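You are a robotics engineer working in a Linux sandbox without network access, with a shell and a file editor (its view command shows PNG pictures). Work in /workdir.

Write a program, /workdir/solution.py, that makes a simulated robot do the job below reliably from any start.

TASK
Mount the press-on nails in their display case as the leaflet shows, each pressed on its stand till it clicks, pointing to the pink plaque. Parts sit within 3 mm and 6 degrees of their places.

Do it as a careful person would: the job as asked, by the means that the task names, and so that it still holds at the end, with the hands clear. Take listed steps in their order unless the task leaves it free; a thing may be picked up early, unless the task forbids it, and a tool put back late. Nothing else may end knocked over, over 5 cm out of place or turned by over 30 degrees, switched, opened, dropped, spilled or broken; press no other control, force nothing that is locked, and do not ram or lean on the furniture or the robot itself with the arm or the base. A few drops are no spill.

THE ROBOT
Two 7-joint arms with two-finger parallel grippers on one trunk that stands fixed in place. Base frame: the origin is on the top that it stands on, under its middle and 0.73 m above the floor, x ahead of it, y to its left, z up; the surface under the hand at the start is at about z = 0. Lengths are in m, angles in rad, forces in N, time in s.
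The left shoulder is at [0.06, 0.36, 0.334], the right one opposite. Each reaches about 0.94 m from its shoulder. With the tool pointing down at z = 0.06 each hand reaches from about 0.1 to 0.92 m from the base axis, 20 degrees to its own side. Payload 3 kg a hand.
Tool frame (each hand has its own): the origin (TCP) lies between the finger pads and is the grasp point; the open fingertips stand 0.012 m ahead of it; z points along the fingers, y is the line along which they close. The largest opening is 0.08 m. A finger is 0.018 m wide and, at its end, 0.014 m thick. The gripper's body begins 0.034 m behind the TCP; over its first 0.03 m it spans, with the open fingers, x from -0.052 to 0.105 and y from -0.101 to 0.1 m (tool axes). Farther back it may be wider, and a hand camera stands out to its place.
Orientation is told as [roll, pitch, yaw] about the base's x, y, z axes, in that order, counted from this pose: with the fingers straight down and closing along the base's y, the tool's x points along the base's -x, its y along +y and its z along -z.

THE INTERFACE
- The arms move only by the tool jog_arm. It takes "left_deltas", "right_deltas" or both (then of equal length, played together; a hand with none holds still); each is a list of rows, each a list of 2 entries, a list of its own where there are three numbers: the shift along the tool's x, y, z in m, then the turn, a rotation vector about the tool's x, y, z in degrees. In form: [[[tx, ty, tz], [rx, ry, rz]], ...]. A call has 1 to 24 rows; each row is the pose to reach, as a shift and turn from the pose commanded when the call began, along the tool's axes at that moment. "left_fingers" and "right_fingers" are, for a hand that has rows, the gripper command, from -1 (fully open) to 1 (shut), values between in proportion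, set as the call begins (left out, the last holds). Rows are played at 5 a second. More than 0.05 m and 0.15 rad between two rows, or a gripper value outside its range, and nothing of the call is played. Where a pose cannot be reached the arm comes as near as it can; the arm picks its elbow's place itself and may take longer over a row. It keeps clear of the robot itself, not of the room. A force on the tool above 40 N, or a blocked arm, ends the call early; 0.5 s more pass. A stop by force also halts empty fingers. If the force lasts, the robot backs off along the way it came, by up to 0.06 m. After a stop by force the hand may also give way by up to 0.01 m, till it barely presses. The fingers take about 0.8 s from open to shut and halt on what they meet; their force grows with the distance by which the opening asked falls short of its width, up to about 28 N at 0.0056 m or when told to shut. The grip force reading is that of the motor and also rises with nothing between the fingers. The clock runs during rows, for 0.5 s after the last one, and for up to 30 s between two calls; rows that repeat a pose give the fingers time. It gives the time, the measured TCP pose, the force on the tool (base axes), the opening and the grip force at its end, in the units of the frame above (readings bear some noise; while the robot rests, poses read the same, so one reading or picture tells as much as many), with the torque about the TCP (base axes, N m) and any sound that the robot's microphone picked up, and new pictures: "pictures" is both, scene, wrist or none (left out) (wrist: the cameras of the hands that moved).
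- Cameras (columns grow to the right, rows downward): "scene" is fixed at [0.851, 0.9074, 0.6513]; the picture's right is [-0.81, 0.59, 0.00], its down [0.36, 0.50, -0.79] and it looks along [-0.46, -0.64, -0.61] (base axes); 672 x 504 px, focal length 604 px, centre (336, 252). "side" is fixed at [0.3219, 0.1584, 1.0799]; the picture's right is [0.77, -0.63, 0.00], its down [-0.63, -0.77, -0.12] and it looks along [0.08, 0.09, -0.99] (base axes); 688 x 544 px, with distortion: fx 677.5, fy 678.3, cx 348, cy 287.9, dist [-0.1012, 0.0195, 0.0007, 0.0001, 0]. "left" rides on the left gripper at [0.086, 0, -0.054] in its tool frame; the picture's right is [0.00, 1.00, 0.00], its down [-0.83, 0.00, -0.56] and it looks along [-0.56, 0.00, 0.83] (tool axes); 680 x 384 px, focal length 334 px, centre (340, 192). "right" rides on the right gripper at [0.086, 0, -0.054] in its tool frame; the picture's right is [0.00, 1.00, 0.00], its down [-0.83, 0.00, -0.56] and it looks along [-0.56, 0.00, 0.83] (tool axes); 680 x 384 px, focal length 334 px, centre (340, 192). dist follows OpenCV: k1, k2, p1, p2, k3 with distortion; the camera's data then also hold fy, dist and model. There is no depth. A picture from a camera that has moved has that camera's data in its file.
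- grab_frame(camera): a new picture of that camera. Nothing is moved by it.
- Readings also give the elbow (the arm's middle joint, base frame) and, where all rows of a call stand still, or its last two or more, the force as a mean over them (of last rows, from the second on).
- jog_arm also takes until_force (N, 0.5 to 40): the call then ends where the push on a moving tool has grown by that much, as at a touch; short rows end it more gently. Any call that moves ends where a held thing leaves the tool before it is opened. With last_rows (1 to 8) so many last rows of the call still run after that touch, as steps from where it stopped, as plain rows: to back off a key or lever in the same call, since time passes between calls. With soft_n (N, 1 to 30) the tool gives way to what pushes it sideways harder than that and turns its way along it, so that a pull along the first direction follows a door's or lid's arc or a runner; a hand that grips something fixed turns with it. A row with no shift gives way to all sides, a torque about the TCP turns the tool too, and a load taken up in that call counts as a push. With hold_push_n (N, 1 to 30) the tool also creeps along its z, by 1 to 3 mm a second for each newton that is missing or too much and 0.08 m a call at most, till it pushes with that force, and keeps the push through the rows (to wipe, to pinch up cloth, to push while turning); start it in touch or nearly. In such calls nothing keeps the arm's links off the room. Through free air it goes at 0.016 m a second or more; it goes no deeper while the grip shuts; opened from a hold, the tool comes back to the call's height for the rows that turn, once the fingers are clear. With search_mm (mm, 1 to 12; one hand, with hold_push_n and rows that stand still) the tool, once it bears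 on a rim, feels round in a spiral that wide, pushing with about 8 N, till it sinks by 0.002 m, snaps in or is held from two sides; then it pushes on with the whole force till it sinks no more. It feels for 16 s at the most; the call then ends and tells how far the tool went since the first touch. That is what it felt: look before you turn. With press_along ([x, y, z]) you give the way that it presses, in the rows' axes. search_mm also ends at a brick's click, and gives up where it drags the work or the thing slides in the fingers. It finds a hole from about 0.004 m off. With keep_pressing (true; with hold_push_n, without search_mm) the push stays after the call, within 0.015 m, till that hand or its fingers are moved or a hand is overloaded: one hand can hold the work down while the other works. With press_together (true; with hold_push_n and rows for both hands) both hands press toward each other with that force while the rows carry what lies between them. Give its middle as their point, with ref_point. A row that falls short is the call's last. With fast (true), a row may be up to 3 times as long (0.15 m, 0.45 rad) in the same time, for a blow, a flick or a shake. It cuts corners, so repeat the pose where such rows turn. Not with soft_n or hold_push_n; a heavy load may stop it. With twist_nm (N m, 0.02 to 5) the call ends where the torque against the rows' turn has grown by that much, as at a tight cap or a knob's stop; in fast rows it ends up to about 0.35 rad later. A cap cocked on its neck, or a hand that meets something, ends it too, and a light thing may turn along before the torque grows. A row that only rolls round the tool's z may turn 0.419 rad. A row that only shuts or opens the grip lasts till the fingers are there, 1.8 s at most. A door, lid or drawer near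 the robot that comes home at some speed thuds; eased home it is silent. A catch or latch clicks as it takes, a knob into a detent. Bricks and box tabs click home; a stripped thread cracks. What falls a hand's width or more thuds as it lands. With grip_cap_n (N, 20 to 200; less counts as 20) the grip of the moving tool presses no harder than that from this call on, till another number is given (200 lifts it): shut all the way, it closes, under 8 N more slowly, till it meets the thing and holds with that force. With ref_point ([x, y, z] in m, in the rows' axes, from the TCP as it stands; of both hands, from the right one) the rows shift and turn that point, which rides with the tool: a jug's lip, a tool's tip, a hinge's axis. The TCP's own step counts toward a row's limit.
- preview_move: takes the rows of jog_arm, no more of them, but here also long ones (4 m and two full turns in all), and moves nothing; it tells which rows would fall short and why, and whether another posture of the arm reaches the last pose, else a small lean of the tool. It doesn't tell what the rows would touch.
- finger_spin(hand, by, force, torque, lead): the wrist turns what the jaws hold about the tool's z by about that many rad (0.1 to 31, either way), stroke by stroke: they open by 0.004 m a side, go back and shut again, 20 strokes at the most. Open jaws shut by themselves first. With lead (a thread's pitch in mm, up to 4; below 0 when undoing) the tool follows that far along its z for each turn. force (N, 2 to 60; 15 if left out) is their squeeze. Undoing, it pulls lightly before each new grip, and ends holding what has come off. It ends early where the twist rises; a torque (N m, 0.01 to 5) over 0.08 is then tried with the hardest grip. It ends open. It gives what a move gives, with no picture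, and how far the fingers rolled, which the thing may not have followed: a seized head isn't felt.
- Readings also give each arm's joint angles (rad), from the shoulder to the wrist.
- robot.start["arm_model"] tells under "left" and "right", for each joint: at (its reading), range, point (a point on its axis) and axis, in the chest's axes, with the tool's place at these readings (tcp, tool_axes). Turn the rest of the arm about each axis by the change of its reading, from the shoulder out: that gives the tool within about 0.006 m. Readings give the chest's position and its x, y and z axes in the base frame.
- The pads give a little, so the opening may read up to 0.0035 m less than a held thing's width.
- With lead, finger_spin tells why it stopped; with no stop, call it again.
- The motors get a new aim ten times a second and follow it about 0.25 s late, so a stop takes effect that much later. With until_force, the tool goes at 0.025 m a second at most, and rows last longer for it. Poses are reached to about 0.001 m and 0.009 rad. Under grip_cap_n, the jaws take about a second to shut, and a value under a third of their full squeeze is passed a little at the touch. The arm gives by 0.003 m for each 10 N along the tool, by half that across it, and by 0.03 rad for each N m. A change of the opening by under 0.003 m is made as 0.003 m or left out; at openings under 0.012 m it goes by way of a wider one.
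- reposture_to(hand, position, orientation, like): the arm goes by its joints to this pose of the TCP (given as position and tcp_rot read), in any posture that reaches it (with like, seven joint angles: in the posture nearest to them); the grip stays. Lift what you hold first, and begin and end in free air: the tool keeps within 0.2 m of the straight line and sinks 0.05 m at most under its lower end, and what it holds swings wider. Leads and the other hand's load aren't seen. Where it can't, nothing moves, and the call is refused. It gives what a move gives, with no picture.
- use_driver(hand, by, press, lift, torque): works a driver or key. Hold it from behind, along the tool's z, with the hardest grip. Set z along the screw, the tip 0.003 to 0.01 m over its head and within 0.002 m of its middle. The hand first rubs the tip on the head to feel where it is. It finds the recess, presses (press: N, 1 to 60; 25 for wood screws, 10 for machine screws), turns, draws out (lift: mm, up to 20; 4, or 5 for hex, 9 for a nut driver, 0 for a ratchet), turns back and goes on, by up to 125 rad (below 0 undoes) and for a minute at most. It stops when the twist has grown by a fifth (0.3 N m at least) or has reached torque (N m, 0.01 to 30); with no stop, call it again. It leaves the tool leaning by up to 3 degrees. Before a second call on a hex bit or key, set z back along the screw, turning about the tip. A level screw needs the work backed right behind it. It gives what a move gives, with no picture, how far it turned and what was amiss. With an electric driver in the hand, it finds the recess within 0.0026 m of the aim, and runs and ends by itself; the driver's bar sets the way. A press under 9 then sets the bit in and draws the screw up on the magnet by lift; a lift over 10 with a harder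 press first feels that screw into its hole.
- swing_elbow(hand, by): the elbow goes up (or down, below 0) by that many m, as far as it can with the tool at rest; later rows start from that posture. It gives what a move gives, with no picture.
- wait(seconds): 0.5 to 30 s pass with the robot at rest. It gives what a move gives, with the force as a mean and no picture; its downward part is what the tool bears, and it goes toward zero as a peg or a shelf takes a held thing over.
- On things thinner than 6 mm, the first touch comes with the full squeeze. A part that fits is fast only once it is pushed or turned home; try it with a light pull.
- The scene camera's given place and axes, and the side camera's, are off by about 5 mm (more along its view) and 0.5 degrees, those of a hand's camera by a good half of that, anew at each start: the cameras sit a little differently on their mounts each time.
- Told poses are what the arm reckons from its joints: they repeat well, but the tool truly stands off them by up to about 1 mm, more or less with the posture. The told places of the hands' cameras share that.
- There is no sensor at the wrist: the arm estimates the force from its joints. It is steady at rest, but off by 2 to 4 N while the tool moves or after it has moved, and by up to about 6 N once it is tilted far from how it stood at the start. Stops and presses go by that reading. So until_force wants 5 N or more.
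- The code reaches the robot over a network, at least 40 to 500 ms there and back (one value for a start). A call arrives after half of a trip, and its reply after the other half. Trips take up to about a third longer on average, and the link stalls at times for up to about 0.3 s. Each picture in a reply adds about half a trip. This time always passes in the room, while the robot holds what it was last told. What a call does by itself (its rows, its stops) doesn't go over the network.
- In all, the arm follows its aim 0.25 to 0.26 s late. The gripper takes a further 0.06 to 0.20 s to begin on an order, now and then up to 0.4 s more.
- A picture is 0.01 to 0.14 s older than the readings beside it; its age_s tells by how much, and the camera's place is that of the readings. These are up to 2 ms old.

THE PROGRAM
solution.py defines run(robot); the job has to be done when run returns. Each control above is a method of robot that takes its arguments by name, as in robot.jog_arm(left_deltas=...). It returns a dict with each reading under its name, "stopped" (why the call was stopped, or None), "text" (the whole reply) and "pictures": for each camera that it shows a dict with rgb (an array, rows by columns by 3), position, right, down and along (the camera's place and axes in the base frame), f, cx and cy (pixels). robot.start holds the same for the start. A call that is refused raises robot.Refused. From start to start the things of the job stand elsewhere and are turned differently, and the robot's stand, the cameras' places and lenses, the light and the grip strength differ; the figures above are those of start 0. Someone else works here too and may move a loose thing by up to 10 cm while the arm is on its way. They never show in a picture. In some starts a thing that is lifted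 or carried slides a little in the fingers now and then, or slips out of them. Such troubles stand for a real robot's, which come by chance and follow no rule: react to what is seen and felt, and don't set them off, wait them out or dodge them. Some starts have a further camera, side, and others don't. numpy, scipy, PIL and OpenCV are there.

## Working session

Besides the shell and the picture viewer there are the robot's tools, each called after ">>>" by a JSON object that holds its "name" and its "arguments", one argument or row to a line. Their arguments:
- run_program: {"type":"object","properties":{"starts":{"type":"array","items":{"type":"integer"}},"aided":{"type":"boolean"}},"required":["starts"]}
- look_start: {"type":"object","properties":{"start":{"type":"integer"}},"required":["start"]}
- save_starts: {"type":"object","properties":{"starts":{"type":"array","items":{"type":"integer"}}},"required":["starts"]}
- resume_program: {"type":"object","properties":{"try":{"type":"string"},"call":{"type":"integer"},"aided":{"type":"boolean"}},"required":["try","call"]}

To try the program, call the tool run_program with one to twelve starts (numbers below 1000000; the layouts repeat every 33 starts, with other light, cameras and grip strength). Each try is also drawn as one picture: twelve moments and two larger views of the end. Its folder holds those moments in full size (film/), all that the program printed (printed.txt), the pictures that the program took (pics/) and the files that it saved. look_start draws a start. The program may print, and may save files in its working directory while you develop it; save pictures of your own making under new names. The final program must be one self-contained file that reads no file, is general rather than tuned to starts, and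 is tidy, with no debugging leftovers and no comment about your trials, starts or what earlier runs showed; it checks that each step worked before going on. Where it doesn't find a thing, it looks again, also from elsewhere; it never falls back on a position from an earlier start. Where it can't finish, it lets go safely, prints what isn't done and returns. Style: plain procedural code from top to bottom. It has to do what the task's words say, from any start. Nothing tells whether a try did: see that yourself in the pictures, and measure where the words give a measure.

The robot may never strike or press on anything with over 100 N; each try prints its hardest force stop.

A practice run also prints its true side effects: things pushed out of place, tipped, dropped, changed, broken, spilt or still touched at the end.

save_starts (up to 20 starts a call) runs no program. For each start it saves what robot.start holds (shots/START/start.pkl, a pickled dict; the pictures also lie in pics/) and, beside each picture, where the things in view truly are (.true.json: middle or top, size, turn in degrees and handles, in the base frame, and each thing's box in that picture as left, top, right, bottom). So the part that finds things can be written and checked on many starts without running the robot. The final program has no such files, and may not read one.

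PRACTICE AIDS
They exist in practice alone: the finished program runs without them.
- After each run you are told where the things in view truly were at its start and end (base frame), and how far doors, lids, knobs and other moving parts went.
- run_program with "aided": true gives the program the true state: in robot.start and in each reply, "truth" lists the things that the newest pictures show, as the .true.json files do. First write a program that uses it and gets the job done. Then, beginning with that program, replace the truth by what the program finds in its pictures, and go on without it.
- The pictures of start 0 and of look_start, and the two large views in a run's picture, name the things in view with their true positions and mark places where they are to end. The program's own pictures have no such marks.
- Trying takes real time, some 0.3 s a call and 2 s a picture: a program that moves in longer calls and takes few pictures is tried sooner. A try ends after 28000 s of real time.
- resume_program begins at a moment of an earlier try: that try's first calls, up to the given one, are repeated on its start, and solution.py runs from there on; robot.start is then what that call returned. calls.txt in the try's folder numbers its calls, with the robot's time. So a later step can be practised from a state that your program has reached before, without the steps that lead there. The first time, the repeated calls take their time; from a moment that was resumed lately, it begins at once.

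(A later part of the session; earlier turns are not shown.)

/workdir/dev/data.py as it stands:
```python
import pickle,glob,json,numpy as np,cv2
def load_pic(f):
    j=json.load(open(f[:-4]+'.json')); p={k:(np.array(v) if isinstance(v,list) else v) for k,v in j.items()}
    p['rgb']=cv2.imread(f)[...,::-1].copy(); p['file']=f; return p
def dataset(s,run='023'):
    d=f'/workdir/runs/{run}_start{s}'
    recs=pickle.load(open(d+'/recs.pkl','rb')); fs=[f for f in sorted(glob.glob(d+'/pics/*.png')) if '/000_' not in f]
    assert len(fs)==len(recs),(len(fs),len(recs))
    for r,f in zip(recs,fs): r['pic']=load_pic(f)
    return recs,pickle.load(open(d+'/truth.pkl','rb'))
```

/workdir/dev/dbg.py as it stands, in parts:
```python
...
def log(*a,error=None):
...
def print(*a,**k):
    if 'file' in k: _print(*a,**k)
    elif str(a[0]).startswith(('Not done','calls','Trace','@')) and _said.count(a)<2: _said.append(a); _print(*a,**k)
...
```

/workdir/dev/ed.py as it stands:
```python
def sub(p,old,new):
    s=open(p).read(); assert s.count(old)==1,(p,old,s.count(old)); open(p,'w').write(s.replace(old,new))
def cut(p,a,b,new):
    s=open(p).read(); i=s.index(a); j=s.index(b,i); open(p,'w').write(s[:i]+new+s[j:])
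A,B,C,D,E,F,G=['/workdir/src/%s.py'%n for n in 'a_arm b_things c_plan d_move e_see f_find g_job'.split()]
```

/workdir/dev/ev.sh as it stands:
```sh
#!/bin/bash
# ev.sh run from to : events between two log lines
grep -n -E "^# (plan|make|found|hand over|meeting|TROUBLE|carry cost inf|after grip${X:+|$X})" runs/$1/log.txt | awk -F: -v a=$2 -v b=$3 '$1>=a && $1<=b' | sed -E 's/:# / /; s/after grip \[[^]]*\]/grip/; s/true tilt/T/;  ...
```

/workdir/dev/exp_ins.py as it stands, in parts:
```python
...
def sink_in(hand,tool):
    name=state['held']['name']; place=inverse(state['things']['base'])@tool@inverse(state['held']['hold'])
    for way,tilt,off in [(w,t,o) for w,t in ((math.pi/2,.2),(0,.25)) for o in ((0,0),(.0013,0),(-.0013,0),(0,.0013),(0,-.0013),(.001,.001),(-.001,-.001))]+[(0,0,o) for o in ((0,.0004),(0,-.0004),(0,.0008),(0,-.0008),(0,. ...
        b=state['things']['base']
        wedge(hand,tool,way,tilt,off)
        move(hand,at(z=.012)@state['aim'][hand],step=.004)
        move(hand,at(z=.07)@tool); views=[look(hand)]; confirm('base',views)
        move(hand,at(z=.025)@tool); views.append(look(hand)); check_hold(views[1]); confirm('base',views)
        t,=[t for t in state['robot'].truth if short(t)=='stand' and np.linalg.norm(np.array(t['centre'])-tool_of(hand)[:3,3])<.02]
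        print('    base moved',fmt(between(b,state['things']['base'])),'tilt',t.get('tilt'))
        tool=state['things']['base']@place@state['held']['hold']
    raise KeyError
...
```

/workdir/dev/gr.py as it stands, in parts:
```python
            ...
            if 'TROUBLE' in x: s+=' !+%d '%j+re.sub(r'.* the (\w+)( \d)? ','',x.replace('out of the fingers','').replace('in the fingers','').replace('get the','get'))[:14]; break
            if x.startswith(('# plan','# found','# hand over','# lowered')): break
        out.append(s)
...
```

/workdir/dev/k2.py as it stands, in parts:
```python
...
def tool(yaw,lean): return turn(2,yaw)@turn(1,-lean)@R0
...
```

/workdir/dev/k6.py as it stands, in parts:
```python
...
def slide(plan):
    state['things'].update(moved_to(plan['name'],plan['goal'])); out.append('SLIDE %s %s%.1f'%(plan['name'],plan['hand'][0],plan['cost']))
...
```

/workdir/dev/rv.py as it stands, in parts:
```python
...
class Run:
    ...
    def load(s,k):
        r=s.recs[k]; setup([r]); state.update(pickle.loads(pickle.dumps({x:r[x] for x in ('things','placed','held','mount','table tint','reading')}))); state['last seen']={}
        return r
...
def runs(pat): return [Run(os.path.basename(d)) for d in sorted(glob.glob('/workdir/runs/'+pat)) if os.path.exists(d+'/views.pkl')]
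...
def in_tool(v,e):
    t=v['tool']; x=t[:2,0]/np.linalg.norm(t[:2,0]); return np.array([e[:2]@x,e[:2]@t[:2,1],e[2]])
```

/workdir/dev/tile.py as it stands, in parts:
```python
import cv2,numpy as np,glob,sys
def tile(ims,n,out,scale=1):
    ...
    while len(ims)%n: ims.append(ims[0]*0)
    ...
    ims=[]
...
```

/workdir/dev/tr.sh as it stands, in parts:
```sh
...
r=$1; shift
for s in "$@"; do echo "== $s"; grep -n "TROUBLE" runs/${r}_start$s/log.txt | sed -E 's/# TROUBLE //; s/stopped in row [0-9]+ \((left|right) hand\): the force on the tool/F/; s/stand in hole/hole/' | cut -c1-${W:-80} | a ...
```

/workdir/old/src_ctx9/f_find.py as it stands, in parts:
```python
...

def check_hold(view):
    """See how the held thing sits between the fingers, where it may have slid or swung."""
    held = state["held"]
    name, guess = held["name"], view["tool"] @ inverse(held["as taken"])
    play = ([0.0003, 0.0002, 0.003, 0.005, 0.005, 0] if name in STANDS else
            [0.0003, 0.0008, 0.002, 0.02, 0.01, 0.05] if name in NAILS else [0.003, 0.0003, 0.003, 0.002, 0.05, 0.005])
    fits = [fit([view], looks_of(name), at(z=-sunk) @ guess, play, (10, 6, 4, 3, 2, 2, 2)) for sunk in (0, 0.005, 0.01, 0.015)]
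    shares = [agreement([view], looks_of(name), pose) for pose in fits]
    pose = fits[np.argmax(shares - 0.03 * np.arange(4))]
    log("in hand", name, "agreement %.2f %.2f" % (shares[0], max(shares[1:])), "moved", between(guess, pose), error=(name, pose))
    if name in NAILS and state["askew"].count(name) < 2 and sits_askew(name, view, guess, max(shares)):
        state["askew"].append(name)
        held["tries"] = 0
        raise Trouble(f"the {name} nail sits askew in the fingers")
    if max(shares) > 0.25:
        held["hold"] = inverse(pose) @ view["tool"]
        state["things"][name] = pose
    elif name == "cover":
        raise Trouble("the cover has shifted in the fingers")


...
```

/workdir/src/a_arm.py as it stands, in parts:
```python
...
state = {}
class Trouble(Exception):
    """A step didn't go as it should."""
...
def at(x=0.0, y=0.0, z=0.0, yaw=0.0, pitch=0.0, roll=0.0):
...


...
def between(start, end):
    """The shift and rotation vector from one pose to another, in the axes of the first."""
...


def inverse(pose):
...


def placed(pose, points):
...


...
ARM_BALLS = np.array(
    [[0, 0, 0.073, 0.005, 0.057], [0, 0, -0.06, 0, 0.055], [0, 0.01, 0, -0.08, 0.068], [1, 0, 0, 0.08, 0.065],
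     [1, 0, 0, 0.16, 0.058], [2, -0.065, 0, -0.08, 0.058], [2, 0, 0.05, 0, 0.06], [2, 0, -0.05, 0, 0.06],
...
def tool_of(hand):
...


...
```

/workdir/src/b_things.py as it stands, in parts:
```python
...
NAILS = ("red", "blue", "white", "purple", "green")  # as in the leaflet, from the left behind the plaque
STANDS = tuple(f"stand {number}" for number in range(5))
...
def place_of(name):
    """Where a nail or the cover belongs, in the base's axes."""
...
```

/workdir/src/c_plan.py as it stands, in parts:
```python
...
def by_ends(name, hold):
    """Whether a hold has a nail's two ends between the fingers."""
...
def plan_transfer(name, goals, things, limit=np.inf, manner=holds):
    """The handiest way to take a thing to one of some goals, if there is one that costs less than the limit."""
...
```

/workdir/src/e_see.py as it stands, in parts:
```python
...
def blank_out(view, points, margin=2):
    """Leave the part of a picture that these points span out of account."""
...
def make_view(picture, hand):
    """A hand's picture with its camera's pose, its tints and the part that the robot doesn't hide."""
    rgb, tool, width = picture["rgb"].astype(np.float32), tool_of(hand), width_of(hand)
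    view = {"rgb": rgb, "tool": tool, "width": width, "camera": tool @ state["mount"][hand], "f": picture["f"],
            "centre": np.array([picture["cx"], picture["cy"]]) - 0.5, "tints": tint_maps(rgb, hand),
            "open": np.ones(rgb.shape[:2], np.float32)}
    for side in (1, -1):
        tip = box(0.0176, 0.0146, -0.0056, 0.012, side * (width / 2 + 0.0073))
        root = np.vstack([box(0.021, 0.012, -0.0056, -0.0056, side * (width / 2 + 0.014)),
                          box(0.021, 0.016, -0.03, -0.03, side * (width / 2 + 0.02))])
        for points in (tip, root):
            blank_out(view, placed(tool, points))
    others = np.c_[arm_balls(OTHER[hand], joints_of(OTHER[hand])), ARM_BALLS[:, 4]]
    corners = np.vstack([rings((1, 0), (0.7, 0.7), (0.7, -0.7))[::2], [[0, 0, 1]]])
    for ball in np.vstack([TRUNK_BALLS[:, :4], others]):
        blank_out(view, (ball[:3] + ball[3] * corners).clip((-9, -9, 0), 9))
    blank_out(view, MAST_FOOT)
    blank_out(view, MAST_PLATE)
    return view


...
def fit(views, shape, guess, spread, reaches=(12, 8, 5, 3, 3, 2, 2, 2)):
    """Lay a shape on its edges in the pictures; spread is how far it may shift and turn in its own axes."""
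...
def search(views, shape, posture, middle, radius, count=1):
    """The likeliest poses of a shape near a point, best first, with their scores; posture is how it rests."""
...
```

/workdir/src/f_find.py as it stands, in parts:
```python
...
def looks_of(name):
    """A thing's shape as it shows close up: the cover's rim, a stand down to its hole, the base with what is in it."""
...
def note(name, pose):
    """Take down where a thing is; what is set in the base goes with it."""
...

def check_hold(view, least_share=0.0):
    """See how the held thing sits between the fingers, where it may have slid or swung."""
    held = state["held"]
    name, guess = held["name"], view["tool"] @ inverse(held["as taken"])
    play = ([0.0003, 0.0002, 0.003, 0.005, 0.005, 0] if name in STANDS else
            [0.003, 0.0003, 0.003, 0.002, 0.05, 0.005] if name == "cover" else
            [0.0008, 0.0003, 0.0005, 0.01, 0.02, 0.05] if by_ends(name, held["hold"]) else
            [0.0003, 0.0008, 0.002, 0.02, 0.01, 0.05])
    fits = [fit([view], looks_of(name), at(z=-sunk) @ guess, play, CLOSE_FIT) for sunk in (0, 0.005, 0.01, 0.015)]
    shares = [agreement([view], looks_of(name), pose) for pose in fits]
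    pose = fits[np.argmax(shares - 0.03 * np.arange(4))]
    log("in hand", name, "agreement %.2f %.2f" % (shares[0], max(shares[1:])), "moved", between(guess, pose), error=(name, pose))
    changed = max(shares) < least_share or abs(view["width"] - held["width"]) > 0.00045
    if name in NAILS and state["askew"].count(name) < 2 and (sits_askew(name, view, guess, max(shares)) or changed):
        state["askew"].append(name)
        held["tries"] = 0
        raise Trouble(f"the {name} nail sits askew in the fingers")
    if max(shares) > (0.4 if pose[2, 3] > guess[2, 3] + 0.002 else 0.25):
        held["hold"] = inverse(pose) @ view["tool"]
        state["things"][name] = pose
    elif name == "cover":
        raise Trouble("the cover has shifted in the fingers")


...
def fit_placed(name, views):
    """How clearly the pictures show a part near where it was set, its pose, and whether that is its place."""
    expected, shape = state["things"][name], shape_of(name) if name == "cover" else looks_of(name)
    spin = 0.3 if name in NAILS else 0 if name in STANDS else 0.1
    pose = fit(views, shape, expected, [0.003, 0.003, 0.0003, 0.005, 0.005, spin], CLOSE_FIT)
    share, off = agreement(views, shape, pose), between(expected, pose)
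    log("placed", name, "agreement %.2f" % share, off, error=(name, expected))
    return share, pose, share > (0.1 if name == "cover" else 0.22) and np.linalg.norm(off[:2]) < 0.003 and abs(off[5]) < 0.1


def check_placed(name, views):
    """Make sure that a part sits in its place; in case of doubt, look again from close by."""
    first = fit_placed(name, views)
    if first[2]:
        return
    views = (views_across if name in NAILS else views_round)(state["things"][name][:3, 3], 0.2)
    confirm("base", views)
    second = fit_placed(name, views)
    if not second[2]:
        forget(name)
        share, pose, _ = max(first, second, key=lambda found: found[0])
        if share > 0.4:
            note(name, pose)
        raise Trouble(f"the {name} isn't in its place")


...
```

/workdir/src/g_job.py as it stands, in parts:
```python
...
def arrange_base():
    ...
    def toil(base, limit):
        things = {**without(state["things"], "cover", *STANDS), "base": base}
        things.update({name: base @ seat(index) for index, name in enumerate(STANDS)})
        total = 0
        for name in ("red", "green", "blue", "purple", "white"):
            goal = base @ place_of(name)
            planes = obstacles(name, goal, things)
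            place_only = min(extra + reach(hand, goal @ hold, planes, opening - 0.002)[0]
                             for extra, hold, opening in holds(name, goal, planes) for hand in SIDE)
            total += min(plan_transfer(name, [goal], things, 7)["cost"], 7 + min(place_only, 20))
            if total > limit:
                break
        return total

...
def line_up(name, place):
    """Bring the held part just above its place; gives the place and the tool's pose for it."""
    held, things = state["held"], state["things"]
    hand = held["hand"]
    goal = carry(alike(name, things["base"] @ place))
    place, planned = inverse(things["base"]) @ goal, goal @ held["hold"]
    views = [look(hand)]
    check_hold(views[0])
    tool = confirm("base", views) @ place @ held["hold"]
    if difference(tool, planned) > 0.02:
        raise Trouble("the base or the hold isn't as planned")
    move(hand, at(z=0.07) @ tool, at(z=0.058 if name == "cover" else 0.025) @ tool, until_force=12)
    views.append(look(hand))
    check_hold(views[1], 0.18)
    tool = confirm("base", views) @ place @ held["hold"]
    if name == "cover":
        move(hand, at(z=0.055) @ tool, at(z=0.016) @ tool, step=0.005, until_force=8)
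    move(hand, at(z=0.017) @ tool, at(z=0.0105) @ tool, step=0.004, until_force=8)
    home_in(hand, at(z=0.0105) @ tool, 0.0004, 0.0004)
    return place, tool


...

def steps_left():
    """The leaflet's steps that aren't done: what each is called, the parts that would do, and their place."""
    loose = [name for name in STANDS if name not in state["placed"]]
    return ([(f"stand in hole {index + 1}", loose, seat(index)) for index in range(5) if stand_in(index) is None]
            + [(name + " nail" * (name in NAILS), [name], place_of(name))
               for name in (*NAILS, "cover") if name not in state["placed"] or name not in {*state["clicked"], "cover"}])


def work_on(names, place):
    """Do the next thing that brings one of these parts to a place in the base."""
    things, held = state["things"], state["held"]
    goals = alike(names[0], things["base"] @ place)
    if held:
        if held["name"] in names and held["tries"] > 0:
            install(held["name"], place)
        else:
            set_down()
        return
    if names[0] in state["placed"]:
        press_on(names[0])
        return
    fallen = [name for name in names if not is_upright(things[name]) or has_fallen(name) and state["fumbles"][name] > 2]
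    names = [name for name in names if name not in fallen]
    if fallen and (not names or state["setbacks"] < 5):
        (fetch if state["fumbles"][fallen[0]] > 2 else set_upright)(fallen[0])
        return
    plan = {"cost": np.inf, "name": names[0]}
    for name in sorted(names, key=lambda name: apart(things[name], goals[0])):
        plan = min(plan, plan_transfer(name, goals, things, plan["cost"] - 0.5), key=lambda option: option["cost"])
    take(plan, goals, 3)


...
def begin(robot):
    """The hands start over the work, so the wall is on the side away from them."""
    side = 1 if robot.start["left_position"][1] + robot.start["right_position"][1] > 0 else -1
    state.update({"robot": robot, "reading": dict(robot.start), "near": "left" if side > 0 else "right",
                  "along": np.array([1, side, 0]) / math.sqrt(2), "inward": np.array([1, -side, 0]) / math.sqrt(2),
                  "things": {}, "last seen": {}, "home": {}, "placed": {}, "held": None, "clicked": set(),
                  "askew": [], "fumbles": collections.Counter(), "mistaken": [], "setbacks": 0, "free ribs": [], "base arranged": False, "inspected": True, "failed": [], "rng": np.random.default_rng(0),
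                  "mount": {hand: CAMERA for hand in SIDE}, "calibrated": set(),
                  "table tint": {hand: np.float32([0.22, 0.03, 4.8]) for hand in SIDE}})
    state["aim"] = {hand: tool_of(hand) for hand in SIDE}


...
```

```bash
cd /workdir && cat dev/rv.py; python3 - <<'E'
import pickle
v=pickle.load(open('/workdir/runs/044_start353/views.pkl','rb'))
print([t for t in v[-3]['truth'] if 'cover' in t['name'] or 'base' in t['name']])
E
```

```text
# replay of logged views
from off import *
import os
def log(*a,**k): pass
class Run:
    def __init__(s,name):
        s.d='/workdir/runs/'+name; s.recs=pickle.load(open(s.d+'/views.pkl','rb'))
        s.files=sorted((f for f in glob.glob(s.d+'/pics/*.png') if '/000_' not in f),key=lambda f:int(f.split('/')[-1].split('_')[0])); s.log=open(s.d+'/log.txt').read().split('\n')
        s.after={}; k=None
        for l in s.log:
            m=re.match(r'\d+ picture (\d+)',l)
            if m: k=int(m[1])-1; s.after[k]=[]
            elif l.startswith('#') and k is not None: s.after[k].append(l[2:])
    def load(s,k):
        r=s.recs[k]; setup([r]); state.update(pickle.loads(pickle.dumps({x:r[x] for x in ('things','placed','held','mount','table tint','reading')}))); state['last seen']={}
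        return r
    def view(s,k):
        r=s.load(k); v=make_view(load_pic(s.files[k]),r['hand']); v['hand']=r['hand']; v['truth']=r['truth']; return v
    def where(s,pat): return [k for k,a in s.after.items() if any(re.search(pat,l) for l in a)]
def runs(pat): return [Run(os.path.basename(d)) for d in sorted(glob.glob('/workdir/runs/'+pat)) if os.path.exists(d+'/views.pkl')]
def short(t): return TRUE.get(t['name']) or (t['name'].split()[0] if 'tip' in t['name'] else 'stand' if t['name']=='nail stand' else t['name'])
def truth_of(v,name,pose):
    c=pose[:3,3] if name in NAILS else placed(pose,(points_of(name).min(0)+points_of(name).max(0))/2)
    ts=[t for t in v['truth'] or [] if short(t)==name.split()[0]]
    if not ts: return None,None
    t=min(ts,key=lambda t:np.linalg.norm(c-t['centre'])); return t,1000*(c-t['centre'])
def in_tool(v,e):
    t=v['tool']; x=t[:2,0]/np.linalg.norm(t[:2,0]); return np.array([e[:2]@x,e[:2]@t[:2,1],e[2]])
[{'name': 'nail display base', 'centre': [0.323, 0.355, 0.011], 'size': [0.226, 0.07, 0.021], 'yaw': -44.0, 'tilt': 0, 'foot_top_z': [0.0, 0.021]}, {'name': 'clear cover', 'centre': [0.322, 0.355, 0.048], 'size': [0.21, 0.054, 0.068], 'yaw': -44.0, 'tilt': 0, 'foot_top_z': [0.014, 0.082]}]
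```

```bash
cd /workdir/dev && cat > cv.py <<'E'
from rv import *
import sys
rows=[]
for R in runs('04[0-9]_*')+runs('03[5-9]_*')+runs('05*'):
    L=R.log; i=0
    for i,l in enumerate(L):
        if l.startswith('# plan cover'):
            seg=[]
            for m in L[i+1:]:
                if m.startswith(('# plan','# TROUBLE')): break
                seg.append(m)
            ih=[m for m in seg if m.startswith('# in hand cover')]; cb=[m for m in seg if m.startswith('# confirm base')]; lo=[m for m in seg if m.startswith('# lowered')]
            if len(ih)<2 or len(cb)<2 or 'err' not in ih[1] or 'err' not in cb[1]: continue
            pics=[int(re.match(r'\d+ picture (\d+)',m)[1]) for m in seg[:seg.index(ih[1])] if re.match(r'\d+ picture',m)]
            r=R.load(pics[-1]-1); tool=tool_of(r['hand']); v={'tool':tool}; cov=state['things']['cover']
            sgn=np.sign(cov[:2,0]@tool[:2,0])
            num=lambda s,k:np.array([float(x) for x in re.search(k+r' \[?(\S+) (\S+) (\S+)',s).groups()])
            e2=in_tool(v,num(ih[1],'err')); e1=in_tool(v,num(ih[0],'err')); eb=in_tool(v,num(cb[1],'err'))
            m1,m2=sgn*num(ih[0],'moved')[0],sgn*num(ih[1],'moved')[0]
            last=num(lo[-1].replace(') [',') X ['),'X') if lo else np.zeros(3); w=tool[:3,:3]@last; lw=in_tool(v,w)
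            print(R.d[-13:].ljust(14),'lean %5.2f hold %5.2f'%(math.asin(tool[2,0]),sgn*state['held']['hold'][0,3]),'taken %5.1f  v1 %5.1f  v2 %5.1f | y %4.1f | base %5.1f %5.1f | moved %5.1f %5.1f | n %2d at %5.1f %5.1f z %.1f'%((e1[0]-m1+e2[0]-m2)/2,e1[0],e2[0],e2[1],eb[0],eb[1],m1,m2,len(lo),-lw[0],-lw[1],-lw[2]))
            rows.append([(e1[0]-m1+e2[0]-m2)/2,e1[0],e2[0],e2[1],eb[0],eb[1]])
rows=np.array(rows); print(np.median(rows,0).round(2),rows.std(0).round(2))
E
PYTHONPATH=. python3 cv.py 2>&1 | tail -40
```

```text
Traceback (most recent call last):
  File "/workdir/dev/cv.py", line 1, in <module>
    from rv import *
  File "/workdir/dev/rv.py", line 2, in <module>
    from off import *
  File "/workdir/dev/off.py", line 3, in <module>
    for f in sorted(glob.glob('/workdir/src/*.py')): exec(compile(open(f).read(),f,'exec'))
                                                     ~~~~^^^^^^^^^^^^^^^^^^^^^^^^^^^^^^^^^^
  File "/workdir/src/a_arm.py", line 6, in <module>
    import cv2
ModuleNotFoundError: No module named 'cv2'
```

```bash
cd /workdir && python3 - <<'E'
import glob,cv2,numpy as np
ims=[]
for s in (353,358,333,346):
    f=sorted((f for f in glob.glob(f'runs/044_start{s}/pics/*.png') if '/000_' not in f),key=lambda f:int(f.split('/')[-1].split('_')[0]))
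    import re
    L=open(f'runs/044_start{s}/log.txt').read().split('\n')
    i=[k for k,l in enumerate(L) if l.startswith('# placed cover')][0]
    n=[int(re.match(r'\d+ picture (\d+)',m)[1]) for m in L[:i] if re.match(r'\d+ picture',m)][-1]
    print(s,[l[:110] for l in L if l.startswith('# placed cover')])
    ims.append(cv2.imread(f[n-1]))
cv2.imwrite('/tmp/v.png',np.vstack([np.hstack(ims[:2]),np.hstack(ims[2:])]))
E
```

```text
353 ['# placed cover agreement 0.44 [-5.2 0.9 -0.1 mm 0.0 0.1 -0.4 deg] | err 1.6 0.4 -0.1 yaw -180 tilt 0 true tilt', '# placed cover agreement 0.17 [0.2 0.5 -0.0 mm -0.0 0.0 -0.1 deg] | err 0.6 -0.1 0.1 yaw -180 tilt 0 true tilt']
358 ['# placed cover agreement 0.44 [-0.2 -0.4 -0.1 mm 0.0 0.0 0.0 deg] | err 0.1 1.0 -0.2 yaw -1 tilt 0 true tilt 0']
333 ['# placed cover agreement 0.48 [-1.3 0.1 -0.0 mm -0.0 0.1 -0.2 deg] | err 0.1 -1.5 -0.5 yaw 0 tilt 0 true tilt ']
346 ['# placed cover agreement 0.69 [-1.2 0.1 -0.2 mm 0.0 -0.0 0.1 deg] | err 0.8 0.2 0.7 yaw -0 tilt 0 true tilt 0']
```

View /tmp/v.png

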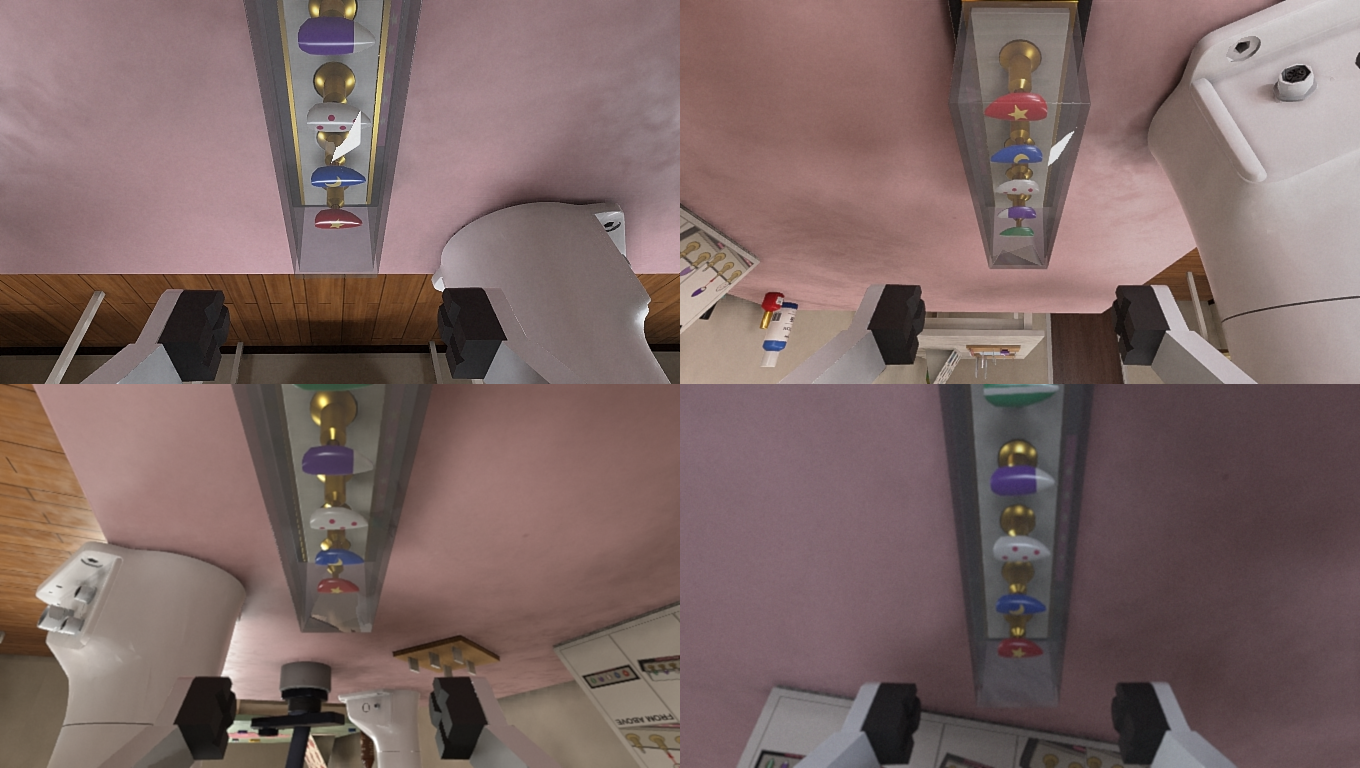

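```bash
cd /workdir && X="confirm green" dev/ev.sh 044_start361 845 990 22; grep -n "picture" runs/044_start361/log.txt | awk -F: '$1>885 && $1<926' | tr '\n' ' '; cd dev; cat pv.py | head -30; cat k7.py | head -40
```

```text
850 TROUBLE green nail the green nail didn't click
861 found green | err -0.5 -0.6 -0.0 yaw -177 tilt 180 T 1
873 make way green inf -> 30.0 None
874 plan green right cost 8.0 lean 0.60
879 confirm green 0.73 moved [1.1 -0.0 0.0 -3.8 180.0 0.0] | err 0.5 -0.2 -0.1 yaw 0 tilt 0 T 1
881 make way green inf -> 30.0 None
882 plan green right cost 6.2 lean 0.60
887 confirm green 0.75 moved [-0.1 -0.2 -0.0 0.0 -0.0 -0.0] | err 0.6 -0.0 -0.1 yaw 0 tilt 0 T 1
891 confirm green 0.73 moved [0.1 0.1 -0.2 0.0 -0.0 0.4] | err 0.5 -0.1 -0.3 yaw 1 tilt 0 T 1
900 grip 0.0067 asked 0.0067 rough
902 TROUBLE green nail the fingers didn't get the green
911 found green | err 0.4 0.1 0.0 yaw -180 tilt 180 T 1
923 make way green inf -> 30.0 None
924 make way green inf -> 30.0 None
925 TROUBLE green nail the green is out of reach
932 found green | err -0.1 0.4 0.0 yaw 180 tilt 180 T 1
944 make way green inf -> 30.0 None
945 make way green inf -> 30.0 None
946 TROUBLE green nail the green is out of reach
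953 found green | err 0.8 -0.5 0.0 yaw 179 tilt 180 T 1
965 make way green inf -> 30.0 None
966 make way green inf -> 30.0 None
889:468 picture 99 right 906:480 picture 100 right 908:482 picture 101 right 913:484 picture 102 right 915:486 picture 103 right # pv.py run k... : crops around the hand of logged pictures (k = picture number as in the log)
from rv import *
r=Run(sys.argv[1]); ims=[]; Z=float(os.environ.get('Z',1.5)); B=[int(x) for x in os.environ.get('B','190,110,300,240').split(',')]
for k in map(int,sys.argv[2:]):
    v=r.view(k-1); th=state['things']; items=[(looks_of(n),th[n]) for n in th if n in os.environ.get('N','').split(',')]
    ims.append(draw(v,items,B,Z))
    if os.environ.get('T'): ims.append(cv2.resize(tint_pic(v)[B[1]:B[1]+B[3],B[0]:B[0]+B[2]],None,fx=Z,fy=Z))
n=int(os.environ.get('C',3)); ims+=[0*ims[0]]*(-len(ims)%n)
cv2.imwrite('/tmp/v.png',np.vstack([np.hstack(ims[i:i+n]) for i in range(0,len(ims),n)]))
from k6 import *
import k6,off
def upto(s,stopname):
    th=layout(s); state['things']=th; state['home']=dict(th); k6.out=[]
    arrange_base()
    for _ in range(40):
        try:
            if not steps_left(): break
            work_on(*steps_left()[0][1:])
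        except Trouble as e: print(e); break
    return th
def why(hand,tool,planes,opening):
    way=[at(z=r)@tool for r in (0,.03,.06)]
    fi=ball_gap(way,finger_balls(opening),planes); hb=ball_gap(way,HAND_BALLS,planes)
    o='fi %.3f hb %.3f'%(fi,hb)
    for t in (tool,HOVER@tool):
        j=postures(hand,t); j=j[np.abs(j[:,2])<1.5]
        if not len(j): o+=' | no ik'; continue
        sl=np.minimum(j-LOW,HIGH-j).min(1); own=own_gap(hand,j,rest_posture(OTHER[hand])); rm=room_gap(hand,j,planes)
        k=np.minimum(np.minimum(sl/.14,own/.028),1+(rm-.003)/.02).argmax(); o+=' | sl %.2f own %.3f room %.3f'%(sl[k],own[k],rm[k])
    return o
```

```bash
cd /workdir && X="confirm cover" dev/ev.sh 044_start338 750 810 22
```

```text
762 plan cover left cost 0.6 lean -0.00
769 confirm cover 0.67 moved [-1.3 -0.9 -0.0 -0.0 0.0 0.2] | err -1.2 0.4 -0.3 yaw -0 tilt 0 T 0
773 confirm cover 0.00 moved [-0.0 -0.0 0.0 0.0 0.0 -0.0] | err -53.2 5.3 -0.3 yaw -0 tilt 0 T 0
774 TROUBLE cover the cover isn't where it was
785 found cover | err 0.1 -0.2 -0.1 yaw 180 tilt 0 T 0
804 plan cover left cost 0.6 lean -0.00
```

```bash
cd /workdir/dev && N=green B=0,0,680,384 Z=1 C=2 python3 pv.py 044_start361 98 99 100 101
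```

```text
(no output)
```

View /tmp/v.png

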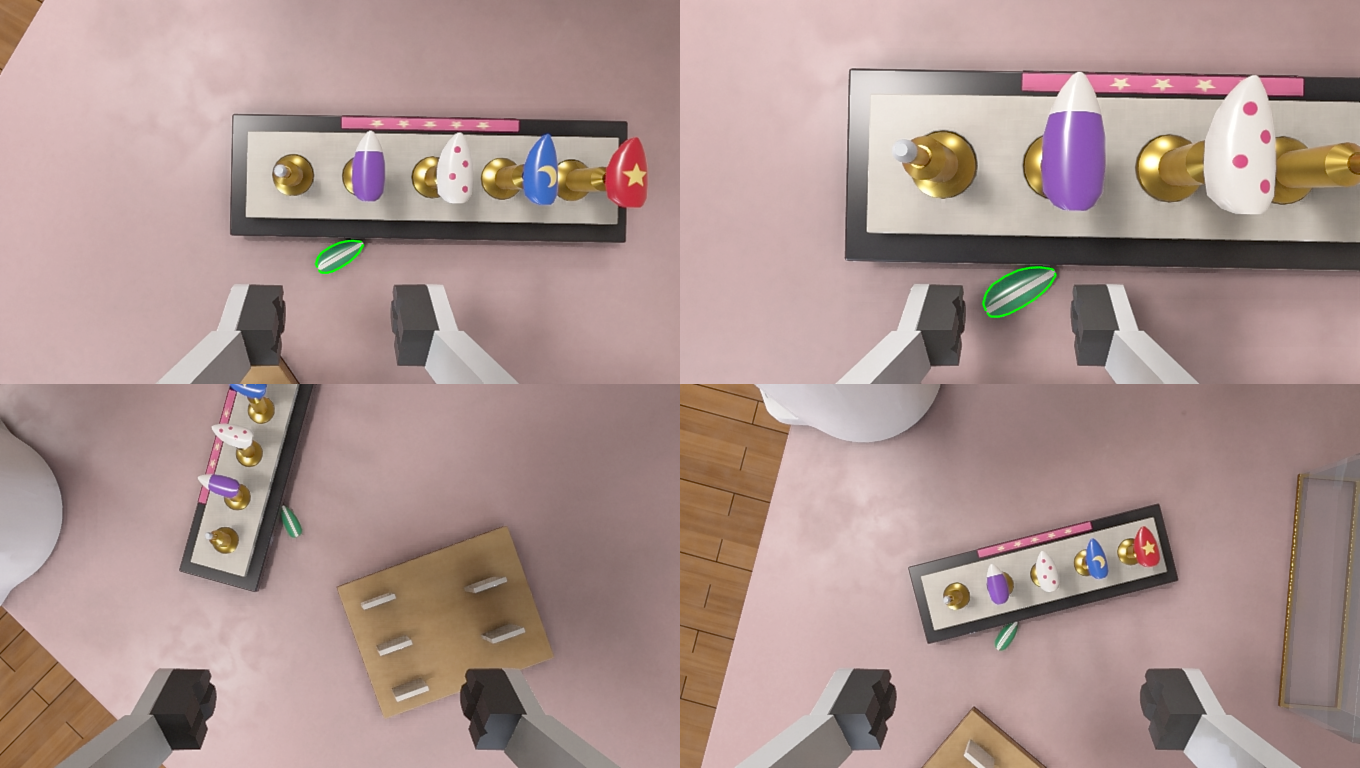

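```bash
cd /workdir && cp -r src old/src_ctx10 && cd dev && cat > /tmp/e1.py <<'E'
import sys; sys.path.insert(0,'/workdir/dev')
from ed import *
sub(A,"[[0, 0, 0.073, 0.005, 0.057],","[[0, 0, 0.073, 0.005, 0.066],")
sub(G,'''            total += min(plan_transfer(name, [goal], things, 7)["cost"], 7 + min(place_only, 20))
''','''            total += min(plan_transfer(name, [goal], things, 7)["cost"], 7 + min(place_only, 20))
            total += min(plan_transfer(name, [goal], {**things, name: goal}, 10, touches)["cost"], 10)
''')
sub(E,'''            blank_out(view, placed(tool, points))
    others =''','''            blank_out(view, placed(tool, points))
    view["open nearby"] = view["open"].copy()
    others =''')
cut(F,"def check_hold(view, least_share=0.0):","    fits = [fit([view], looks_of(name), at(z=-sunk)",'''def check_hold(view):
    """See how the held thing sits between the fingers, where it may have slid or swung unless it is held by its ends."""
    held, view = state["held"], dict(view, open=view["open nearby"])
    name, guess = held["name"], view["tool"] @ inverse(held["as taken"])
    if by_ends(name, held["hold"]):
        return
    play = ([0.0003, 0.0002, 0.003, 0.005, 0.005, 0] if name in STANDS else
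            [0.003, 0.0003, 0.003, 0.002, 0.05, 0.005] if name == "cover" else [0.0003, 0.0008, 0.002, 0.02, 0.01, 0.05])
''')
sub(F,'''changed = max(shares) < least_share or abs(''','''changed = abs(''')
sub(G,"check_hold(views[1], 0.18)","check_hold(views[1])")
sub(F,'''    return share, pose, share > (0.1 if name == "cover" else 0.22) and np.linalg.norm(off[:2]) < 0.003 and abs(off[5]) < 0.1
''','''    straight = abs(off[5]) < min(0.1, 0.06 + 0.015 * state["turns"][name] + (name not in state["clicked"]))
    return share, pose, share > (0.1 if name == "cover" else 0.22) and np.linalg.norm(off[:2]) < 0.003 and straight
''')
sub(G,'''def steps_left():''','''def straighten(name):
    """Turn a nail that sits crooked on its stand, without lifting it."""
    plan = plan_transfer(name, [state["things"]["base"] @ place_of(name)], state["things"])
    state["turns"][name] += 1
    log("straighten", name, "%.1f" % plan["cost"])
    if plan["cost"] < np.inf:
        slide(plan)
    state["placed"][name], state["inspected"] = place_of(name), False


def steps_left():''')
sub(G,'''    fallen = [name for name in names if not''','''    off = between(goals[0], things[names[0]])
    if names[0] in NAILS and np.linalg.norm(off[:3]) < 0.004 and np.linalg.norm(off[3:]) < 0.6 and state["turns"][names[0]] < 4:
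        straighten(names[0])
        return
    fallen = [name for name in names if not''')
cut(G,'''                  "things": {}, "last seen": {}''','''                  "mount":''','''                  "things": {}, "last seen": {}, "home": {}, "placed": {}, "held": None, "clicked": set(),
                  "free ribs": [], "base arranged": False, "inspected": True, "rng": np.random.default_rng(0),
                  "askew": [], "mistaken": [], "failed": [], "setbacks": 0,
                  "fumbles": collections.Counter(), "turns": collections.Counter(),
''')
E
python3 /tmp/e1.py; cat k6.py; cat k6all.sh; sed -n 1,40p off.py
```

```text
# offline: walk through the job with the planner only
from k4 import *
def log(*a,**k):
    if a[0].startswith(('make way',)) and a[-1]: out.append('<'+' '.join(str(x) for x in a[1:])+'>')
def lean(plan): l=math.asin((plan['pose']@plan['hold'])[2,0]); return '' if abs(l)<.01 else '/%.2f'%l
def slide(plan):
    state['things'].update(moved_to(plan['name'],plan['goal'])); out.append('SLIDE %s %s%.1f'%(plan['name'],plan['hand'][0],plan['cost']))
def pick(plan,tries=0):
    n=plan['name']; th=state['things']
    if plan['cost']>4 or n=='cover' and abs(plan['hold'][0,3])>.02: out.append('%s%s%.0f%s%s'%(n[0].upper(),plan['hand'][0],plan['cost'],lean(plan),'@%.2f'%plan['hold'][0,3] if n=='cover' else ''))
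    if n in NAILS and is_on_rib(th[n]): rib=inverse(th['rack'])@th[n]; state['free ribs'].append(rib); state['rib way']=rib[:3,1]
    state['held']=dict(plan,tries=tries); return True
def set_down(goals=None): h=state['held']; state['things'][h['name']]=state['last seen'][h['name']]=h['goal']; state['held']=None
def install(name,place): state['placed'][name]=place; state['held']=None; note('base',state['things']['base'])
def press_on(name):
    p=plan_transfer(name,[state['things'][name]],state['things'],manner=touches); state['clicked'].add(name)
    if p['cost']>3 or p['opening']: out.append('press %s %.0f%s'%(name[0],p['cost'],lean(p)+'o'*bool(p['opening']) if 'hold' in p else ''))
look=check_hold=lambda *a:None
import off
for k in 'log slide pick set_down install look check_hold press_on'.split(): setattr(off,k,globals()[k])
out=[]
if __name__=='__main__':
  for s in map(int,sys.argv[1:]):
    th=layout(s); state['things']=th; state['home']=dict(th); out.clear(); t0=time.time(); arrange_base()
    try:
        for _ in range(50):
            if not steps_left(): break
            work_on(*steps_left()[0][1:])
        else: out.append('!!! LOOP')
    except Trouble as e: out.append('!!! '+str(e))
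    print(s,state['near'][0],*out,'%.0fs'%(time.time()-t0),flush=True)
cd /workdir/dev; export OMP_NUM_THREADS=1
timeout 560 python3 k6.py $(seq 0 2 32) > /tmp/k6a.txt 2>&1 & timeout 560 python3 k6.py $(seq 1 2 32) > /tmp/k6b.txt 2>&1; wait; sort -n /tmp/k6a.txt /tmp/k6b.txt | cut -c1-300 | head -50
# offline harness: program pieces + dataset views
import sys,glob,pickle,re,ast,time; sys.path.insert(0,'/workdir/dev')
for f in sorted(glob.glob('/workdir/src/*.py')): exec(compile(open(f).read(),f,'exec'))
def log(*a,**k): pass
from data import *
from tile import tile
np.set_printoptions(suppress=True,linewidth=200,precision=2)
TRUE={'nail display base':'base','clear cover':'cover','leaflet':'leaflet','nail drying block':'rack'}
def true_things(T):
    out={}; k=0
    for t in T:
        n=TRUE.get(t['name']) or (t['name'].split()[0] if 'tip' in t['name'] else None)
        if t['name']=='nail stand': n='stand %d'%k; k+=1
        if n: out[n]=at(*t['centre'][:2],t['centre'][2] if n in NAILS else t['foot_top_z'][0],math.radians(t['yaw']))
    return out
REST={True:[-1.3,-.1,0,2.3,0,.95,-.8],False:[.15,-.95,0,2.85,0,1.25,-.6]}
def setup(recs):
    near=recs[0]['near']; side=SIDE[near]
    state.update(near=near,along=np.array([1,side,0])/2**.5,inward=np.array([1,-side,0])/2**.5,mount={h:CAMERA for h in SIDE},things={},placed={},held=None,failed=[],home={}); state.update({'last seen':{},'askew':[],'setbacks':0,'mistaken':[],'fumbles':collections.Counter(),'free ribs':[],'clicked':set(),'base arranged':False,'rng':np.random.default_rng(0)})
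    state['table tint']={h:np.float32([.22,.03,4.8]) for h in SIDE}
def view_of(r):
    h=r['hand']; tool=pose_from(*r['pose']) if isinstance(r['pose'],tuple) else r['pose']
    state['reading']={h+'_position':tool[:3,3],h+'_tcp_rot':Rotation.from_matrix((tool@DOWNWARD)[:3,:3]).as_euler('xyz'),h+'_width':r['width'],OTHER[h]+'_joint angles':REST[OTHER[h]==state['near']]}
    v=make_view(r['pic'],h); v['tag']=r['tag']; v['hand']=h; return v
COL=dict(table=(200,170,255),white=(255,255,255),dark=(40,40,40),plaque=(255,0,255),cover=(150,150,100),gold=(0,200,255),wood=(20,70,140),red=(0,0,255),blue=(255,0,0),green=(0,160,0),purple=(160,0,130))
def tint_pic(v): return (sum(v['tints'][k][...,None]*np.float32(c) for k,c in COL.items())*(.5+.5*v['open'][...,None])).astype('uint8')
def draw(v,items,box=None,z=1,gam=.7):
    im=(255*(v['rgb'][...,::-1]/255)**gam).astype('uint8')
    if box is None: box=(0,0,680,384)
    x0,y0,w,h=[int(b) for b in box]; im=cv2.copyMakeBorder(im,200,200,200,200,0)[y0+200:y0+200+h,x0+200:x0+200+w]
    im=cv2.resize(im,None,fx=z,fy=z,interpolation=cv2.INTER_CUBIC)
    for shape,pose,*c in items:
        own,_,_=outline(v,shape,pose)
        for p in project(v,placed(pose,own)): cv2.circle(im,tuple(np.int32(((p-(x0,y0)+.5)*z-.5)*16)),int(8*z**.5),c[0] if c else (0,255,0),-1,cv2.LINE_AA,4)
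    return im
def around(v,pose,w,h=None):
    h=h or w; c=project(v,pose[:3,3]).clip((-100+w/2,-100+h/2),(780-w/2,484-h/2)); return (c[0]-w/2,c[1]-h/2,w,h)
def prepared(s,keep=lambda r:True,run='023'):
    recs,T=dataset(s,run); setup(recs)
    for h in SIDE:
```

```bash
cd /workdir/dev && python3 - <<'E'
import sys; sys.path.insert(0,'/workdir/dev')
from ed import *
sub(F,'''        if share > 0.4:
            note(name, pose)
        raise Trouble(f"the {name} isn't in its place")''','''        if share > (0.22 if name in state["clicked"] else 0.4):
            note(name, pose)
        raise Trouble(f"the {name} isn't in its place")''')
sub('/workdir/dev/off.py',"'fumbles':collections.Counter(),","'fumbles':collections.Counter(),'turns':collections.Counter(),")
E
bash k6all.sh
```

```text
0 l SLIDE base r1.6 Rr4/-0.42 press r 4o Br4/0.30 press b 3o <white inf -> 3.9 rack> SLIDE rack r1.1 36s
1 l <stand 1 5.7 -> 2.4 stand 1> <red inf -> 2.4 cover> 49s
2 r SLIDE base l4.1 Br5/0.45 <green 5.5 -> 3.3 rack> SLIDE rack r0.5 23s
3 l SLIDE base l2.5 Rr5/0.45 press r 7o <blue 9.9 -> 5.2 rack> SLIDE rack l0.3 Br4/0.45 press b 19/-0.25o press w 6o press p 5o press g 3o Cl3/-0.45@-0.03 49s
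4 l SLIDE base l3.2 Sl5/0.90 Sl4/0.75 press r 5o <blue 27.8 -> 5.2 rack> SLIDE rack r2.3 press b 5o <white inf -> 20.3 white> Wr12/-0.30 Wl6/0.45 press w 4o press p 4o press g 5o Cl4/-0.45@-0.06 47s
5 l SLIDE base r3.2 <purple inf -> 2.9 rack> SLIDE rack r0.9 38s
6 l SLIDE base r0.7 <purple 5.6 -> 2.4 rack> SLIDE rack r0.9 25s
7 l 4s
8 r Sl4/-0.45 <stand 1 10.6 -> 9.5 cover> Sl9/-0.70 91s
9 r Sl6/0.75 Cl5/-0.20@-0.09 7s
10 l 4s
11 r SLIDE base l0.6 29s
12 l Sl5/0.75 <white inf -> 2.3 rack> SLIDE rack l0.3 9s
13 l <white 7.0 -> 3.1 rack> SLIDE rack r1.3 24s
14 l <blue inf -> 3.0 rack> SLIDE rack r1.0 <purple inf -> 2.4 rack> SLIDE rack l1.1 23s
15 r SLIDE base l0.7 Sl4/-0.45 Sl6/-0.70 63s
16 r Sl14/1.10 13s
17 l SLIDE base l0.4 <purple inf -> 2.9 rack> SLIDE rack r1.3 <green 16.2 -> 4.2 rack> SLIDE rack r0.6 36s
18 r SLIDE base l2.8 Sr5/0.75 Rr5/0.30 Br4/-0.42 28s
19 r SLIDE base l1.2 25s
20 l SLIDE base l5.9 press r 3o press b 3o press w 3o press p 4o press g 4o 31s
21 r SLIDE base l0.6 <white 7.1 -> 2.8 rack> SLIDE rack r0.4 <purple 20.6 -> 4.1 purple> <green inf -> 6.8 green> press g 3o 36s
22 r 26s
23 l SLIDE base r2.5 press r 26/0.45o press b 6o press w 3o 48s
24 l <blue inf -> 2.5 rack> SLIDE rack r0.9 <white inf -> 2.4 rack> SLIDE rack l0.7 8s
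25 l SLIDE base r2.1 press p 4o <green 5.6 -> 5.2 rack> SLIDE rack l0.1 Gl4/0.45 press g 12o 49s
26 r SLIDE base r22.2 <stand 3 10.4 -> 9.5 cover> Sl8/1.00 Rr5/0.45 press r 4o Br5/-0.42 press b 3o <white 5.1 -> 3.7 rack> SLIDE rack r0.3 press w 3o <purple 16.4 -> 3.1 rack> SLIDE rack r0.5 press p 2o Gr5/0.45 press g 2o 125s
27 l SLIDE base r1.0 33s
28 l SLIDE base r6.3 <blue inf -> 5.1 rack> SLIDE rack l0.3 Br4/0.30 press w 2o Cr3@-0.03 46s
29 l Pl5/0.45 4s
30 r 2s
31 r SLIDE base l2.1 <white 5.4 -> 4.3 rack> SLIDE rack r0.2 Pr5/0.45 press p 3o Gr4/0.45 press g 5o 35s
32 l 4s
```

```bash
cd /workdir/dev && python3 pt.py 044 x 2>&1 | tail -25 | cut -c1-200; export OMP_NUM_THREADS=1; for r in 0.057 0.061; do sed -i -E "s/\[\[0, 0, 0.073, 0.005, [0-9.]+\]/[[0, 0, 0.073, 0.005, $r]/" ../src/a_arm.py; echo R $r; (python3 k6.py 3 4 23 > /tmp/a.txt & python3 k6.py 25 26 > /tmp/b.txt; wait; cat /tmp/a.txt /tmp/b.txt | cut -c1-260); done
```

```text
333 r@347 T1 z0.9 (0.1,-0.5,-0.2 T0); b@447 T2 z1.0 (0.4,-0.7,0.8 T0); w@526 T1 z1.0 (-0.5,-0.5,-0.8 T0)
334 g@1154 T2 z0.5 (0.1,-1.5,0.0 T0); g@1327 T2 z-3.3 (-0.3,-1.0,0.5 T1) (-1.2,-0.5,-2.6 T1) !een isn't in its place
345 b@570 T5 z0.2 (0.7,-0.1,11.9 T0) (-1.1,-0.7,12.7 T0) !lue isn't in its place
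350 r@486 T2 z2.3 (-0.1,1.0,0.6 T0) L-0.25 ! red nail didn't click; b@648 T3 z2.4 (0.2,1.2,-0.2 T0) L-0.25 !blue nail didn't click; b@794 T1 z2.4 (-1.2,0.5,-1.4 T0) L-0.25 !blue nail didn't click; b@9
353 r@347 T1 z1.8 (-0.1,0.5,-0.6 T0)
356 b@614 T1 z1.7 (-0.8,0.1,-6.2 T0) (0.2,1.7,-6.4 T0) !lue isn't in its place; w@958 T0 z-0.2 (0.1,0.1,0.4 T0)
361 g@637 T2 z0.3 (0.0,0.5,-0.4 T0); g@806 T1 z0.5 (1.8,-0.1,-1.6 T0)
R 0.057
3 l SLIDE base l2.5 Rr4/0.30 press r 6o <blue 9.9 -> 4.7 rack> SLIDE rack l0.3 press b 15o press w 6o press p 5o press g 3o Cl3/-0.45@-0.03 52s
4 l SLIDE base l3.2 Sl5/0.90 Sl4/0.75 press r 4o <blue 26.8 -> 5.0 rack> SLIDE rack r2.3 press b 4o <white inf -> 18.5 white> Wr12/-0.30 press w 4o press p 4o press g 4o 47s
23 l SLIDE base r2.3 press r 21/-0.25o press b 5o press w 3o 46s
25 l SLIDE base r1.8 press p 3o <green 5.4 -> 5.0 rack> SLIDE rack l0.1 press g 6o 48s
26 r SLIDE base l8.9 <stand 3 10.4 -> 9.5 cover> Sl8/1.00 Rr5/0.45 press r 3o Br5/-0.42 press b 3o <white 5.1 -> 3.2 rack> SLIDE rack r0.3 <purple 16.2 -> 3.1 rack> SLIDE rack r0.5 Gr5/0.45 120s
R 0.061
3 l SLIDE base l2.5 Rr4/0.30 press r 6o <blue 9.9 -> 4.9 rack> SLIDE rack l0.3 press b 18/0.25o press w 6o press p 5o press g 3o Cl3/-0.45@-0.03 51s
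4 l SLIDE base l3.2 Sl5/0.90 Sl4/0.75 press r 4o <blue 26.8 -> 5.1 rack> SLIDE rack r2.3 press b 4o <white inf -> 20.1 white> Wr12/-0.30 Wr5 press w 4o press p 4o press g 4o Cl4/-0.45@-0.06 54s
23 l SLIDE base r2.4 press r 25/-0.25o press b 5o press w 3o 47s
25 l SLIDE base r2.0 press p 3o <green 5.5 -> 5.1 rack> SLIDE rack l0.1 Gl4/0.45 press g 8o 48s
26 r SLIDE base r20.4 <stand 3 10.4 -> 9.5 cover> Sl8/1.00 Rr5/0.45 press r 4o Br5/-0.42 press b 3o <white 5.1 -> 3.4 rack> SLIDE rack r0.3 press w 3o <purple 16.3 -> 3.1 rack> SLIDE rack r0.5 press p 2o Gr5/0.45 130s
```

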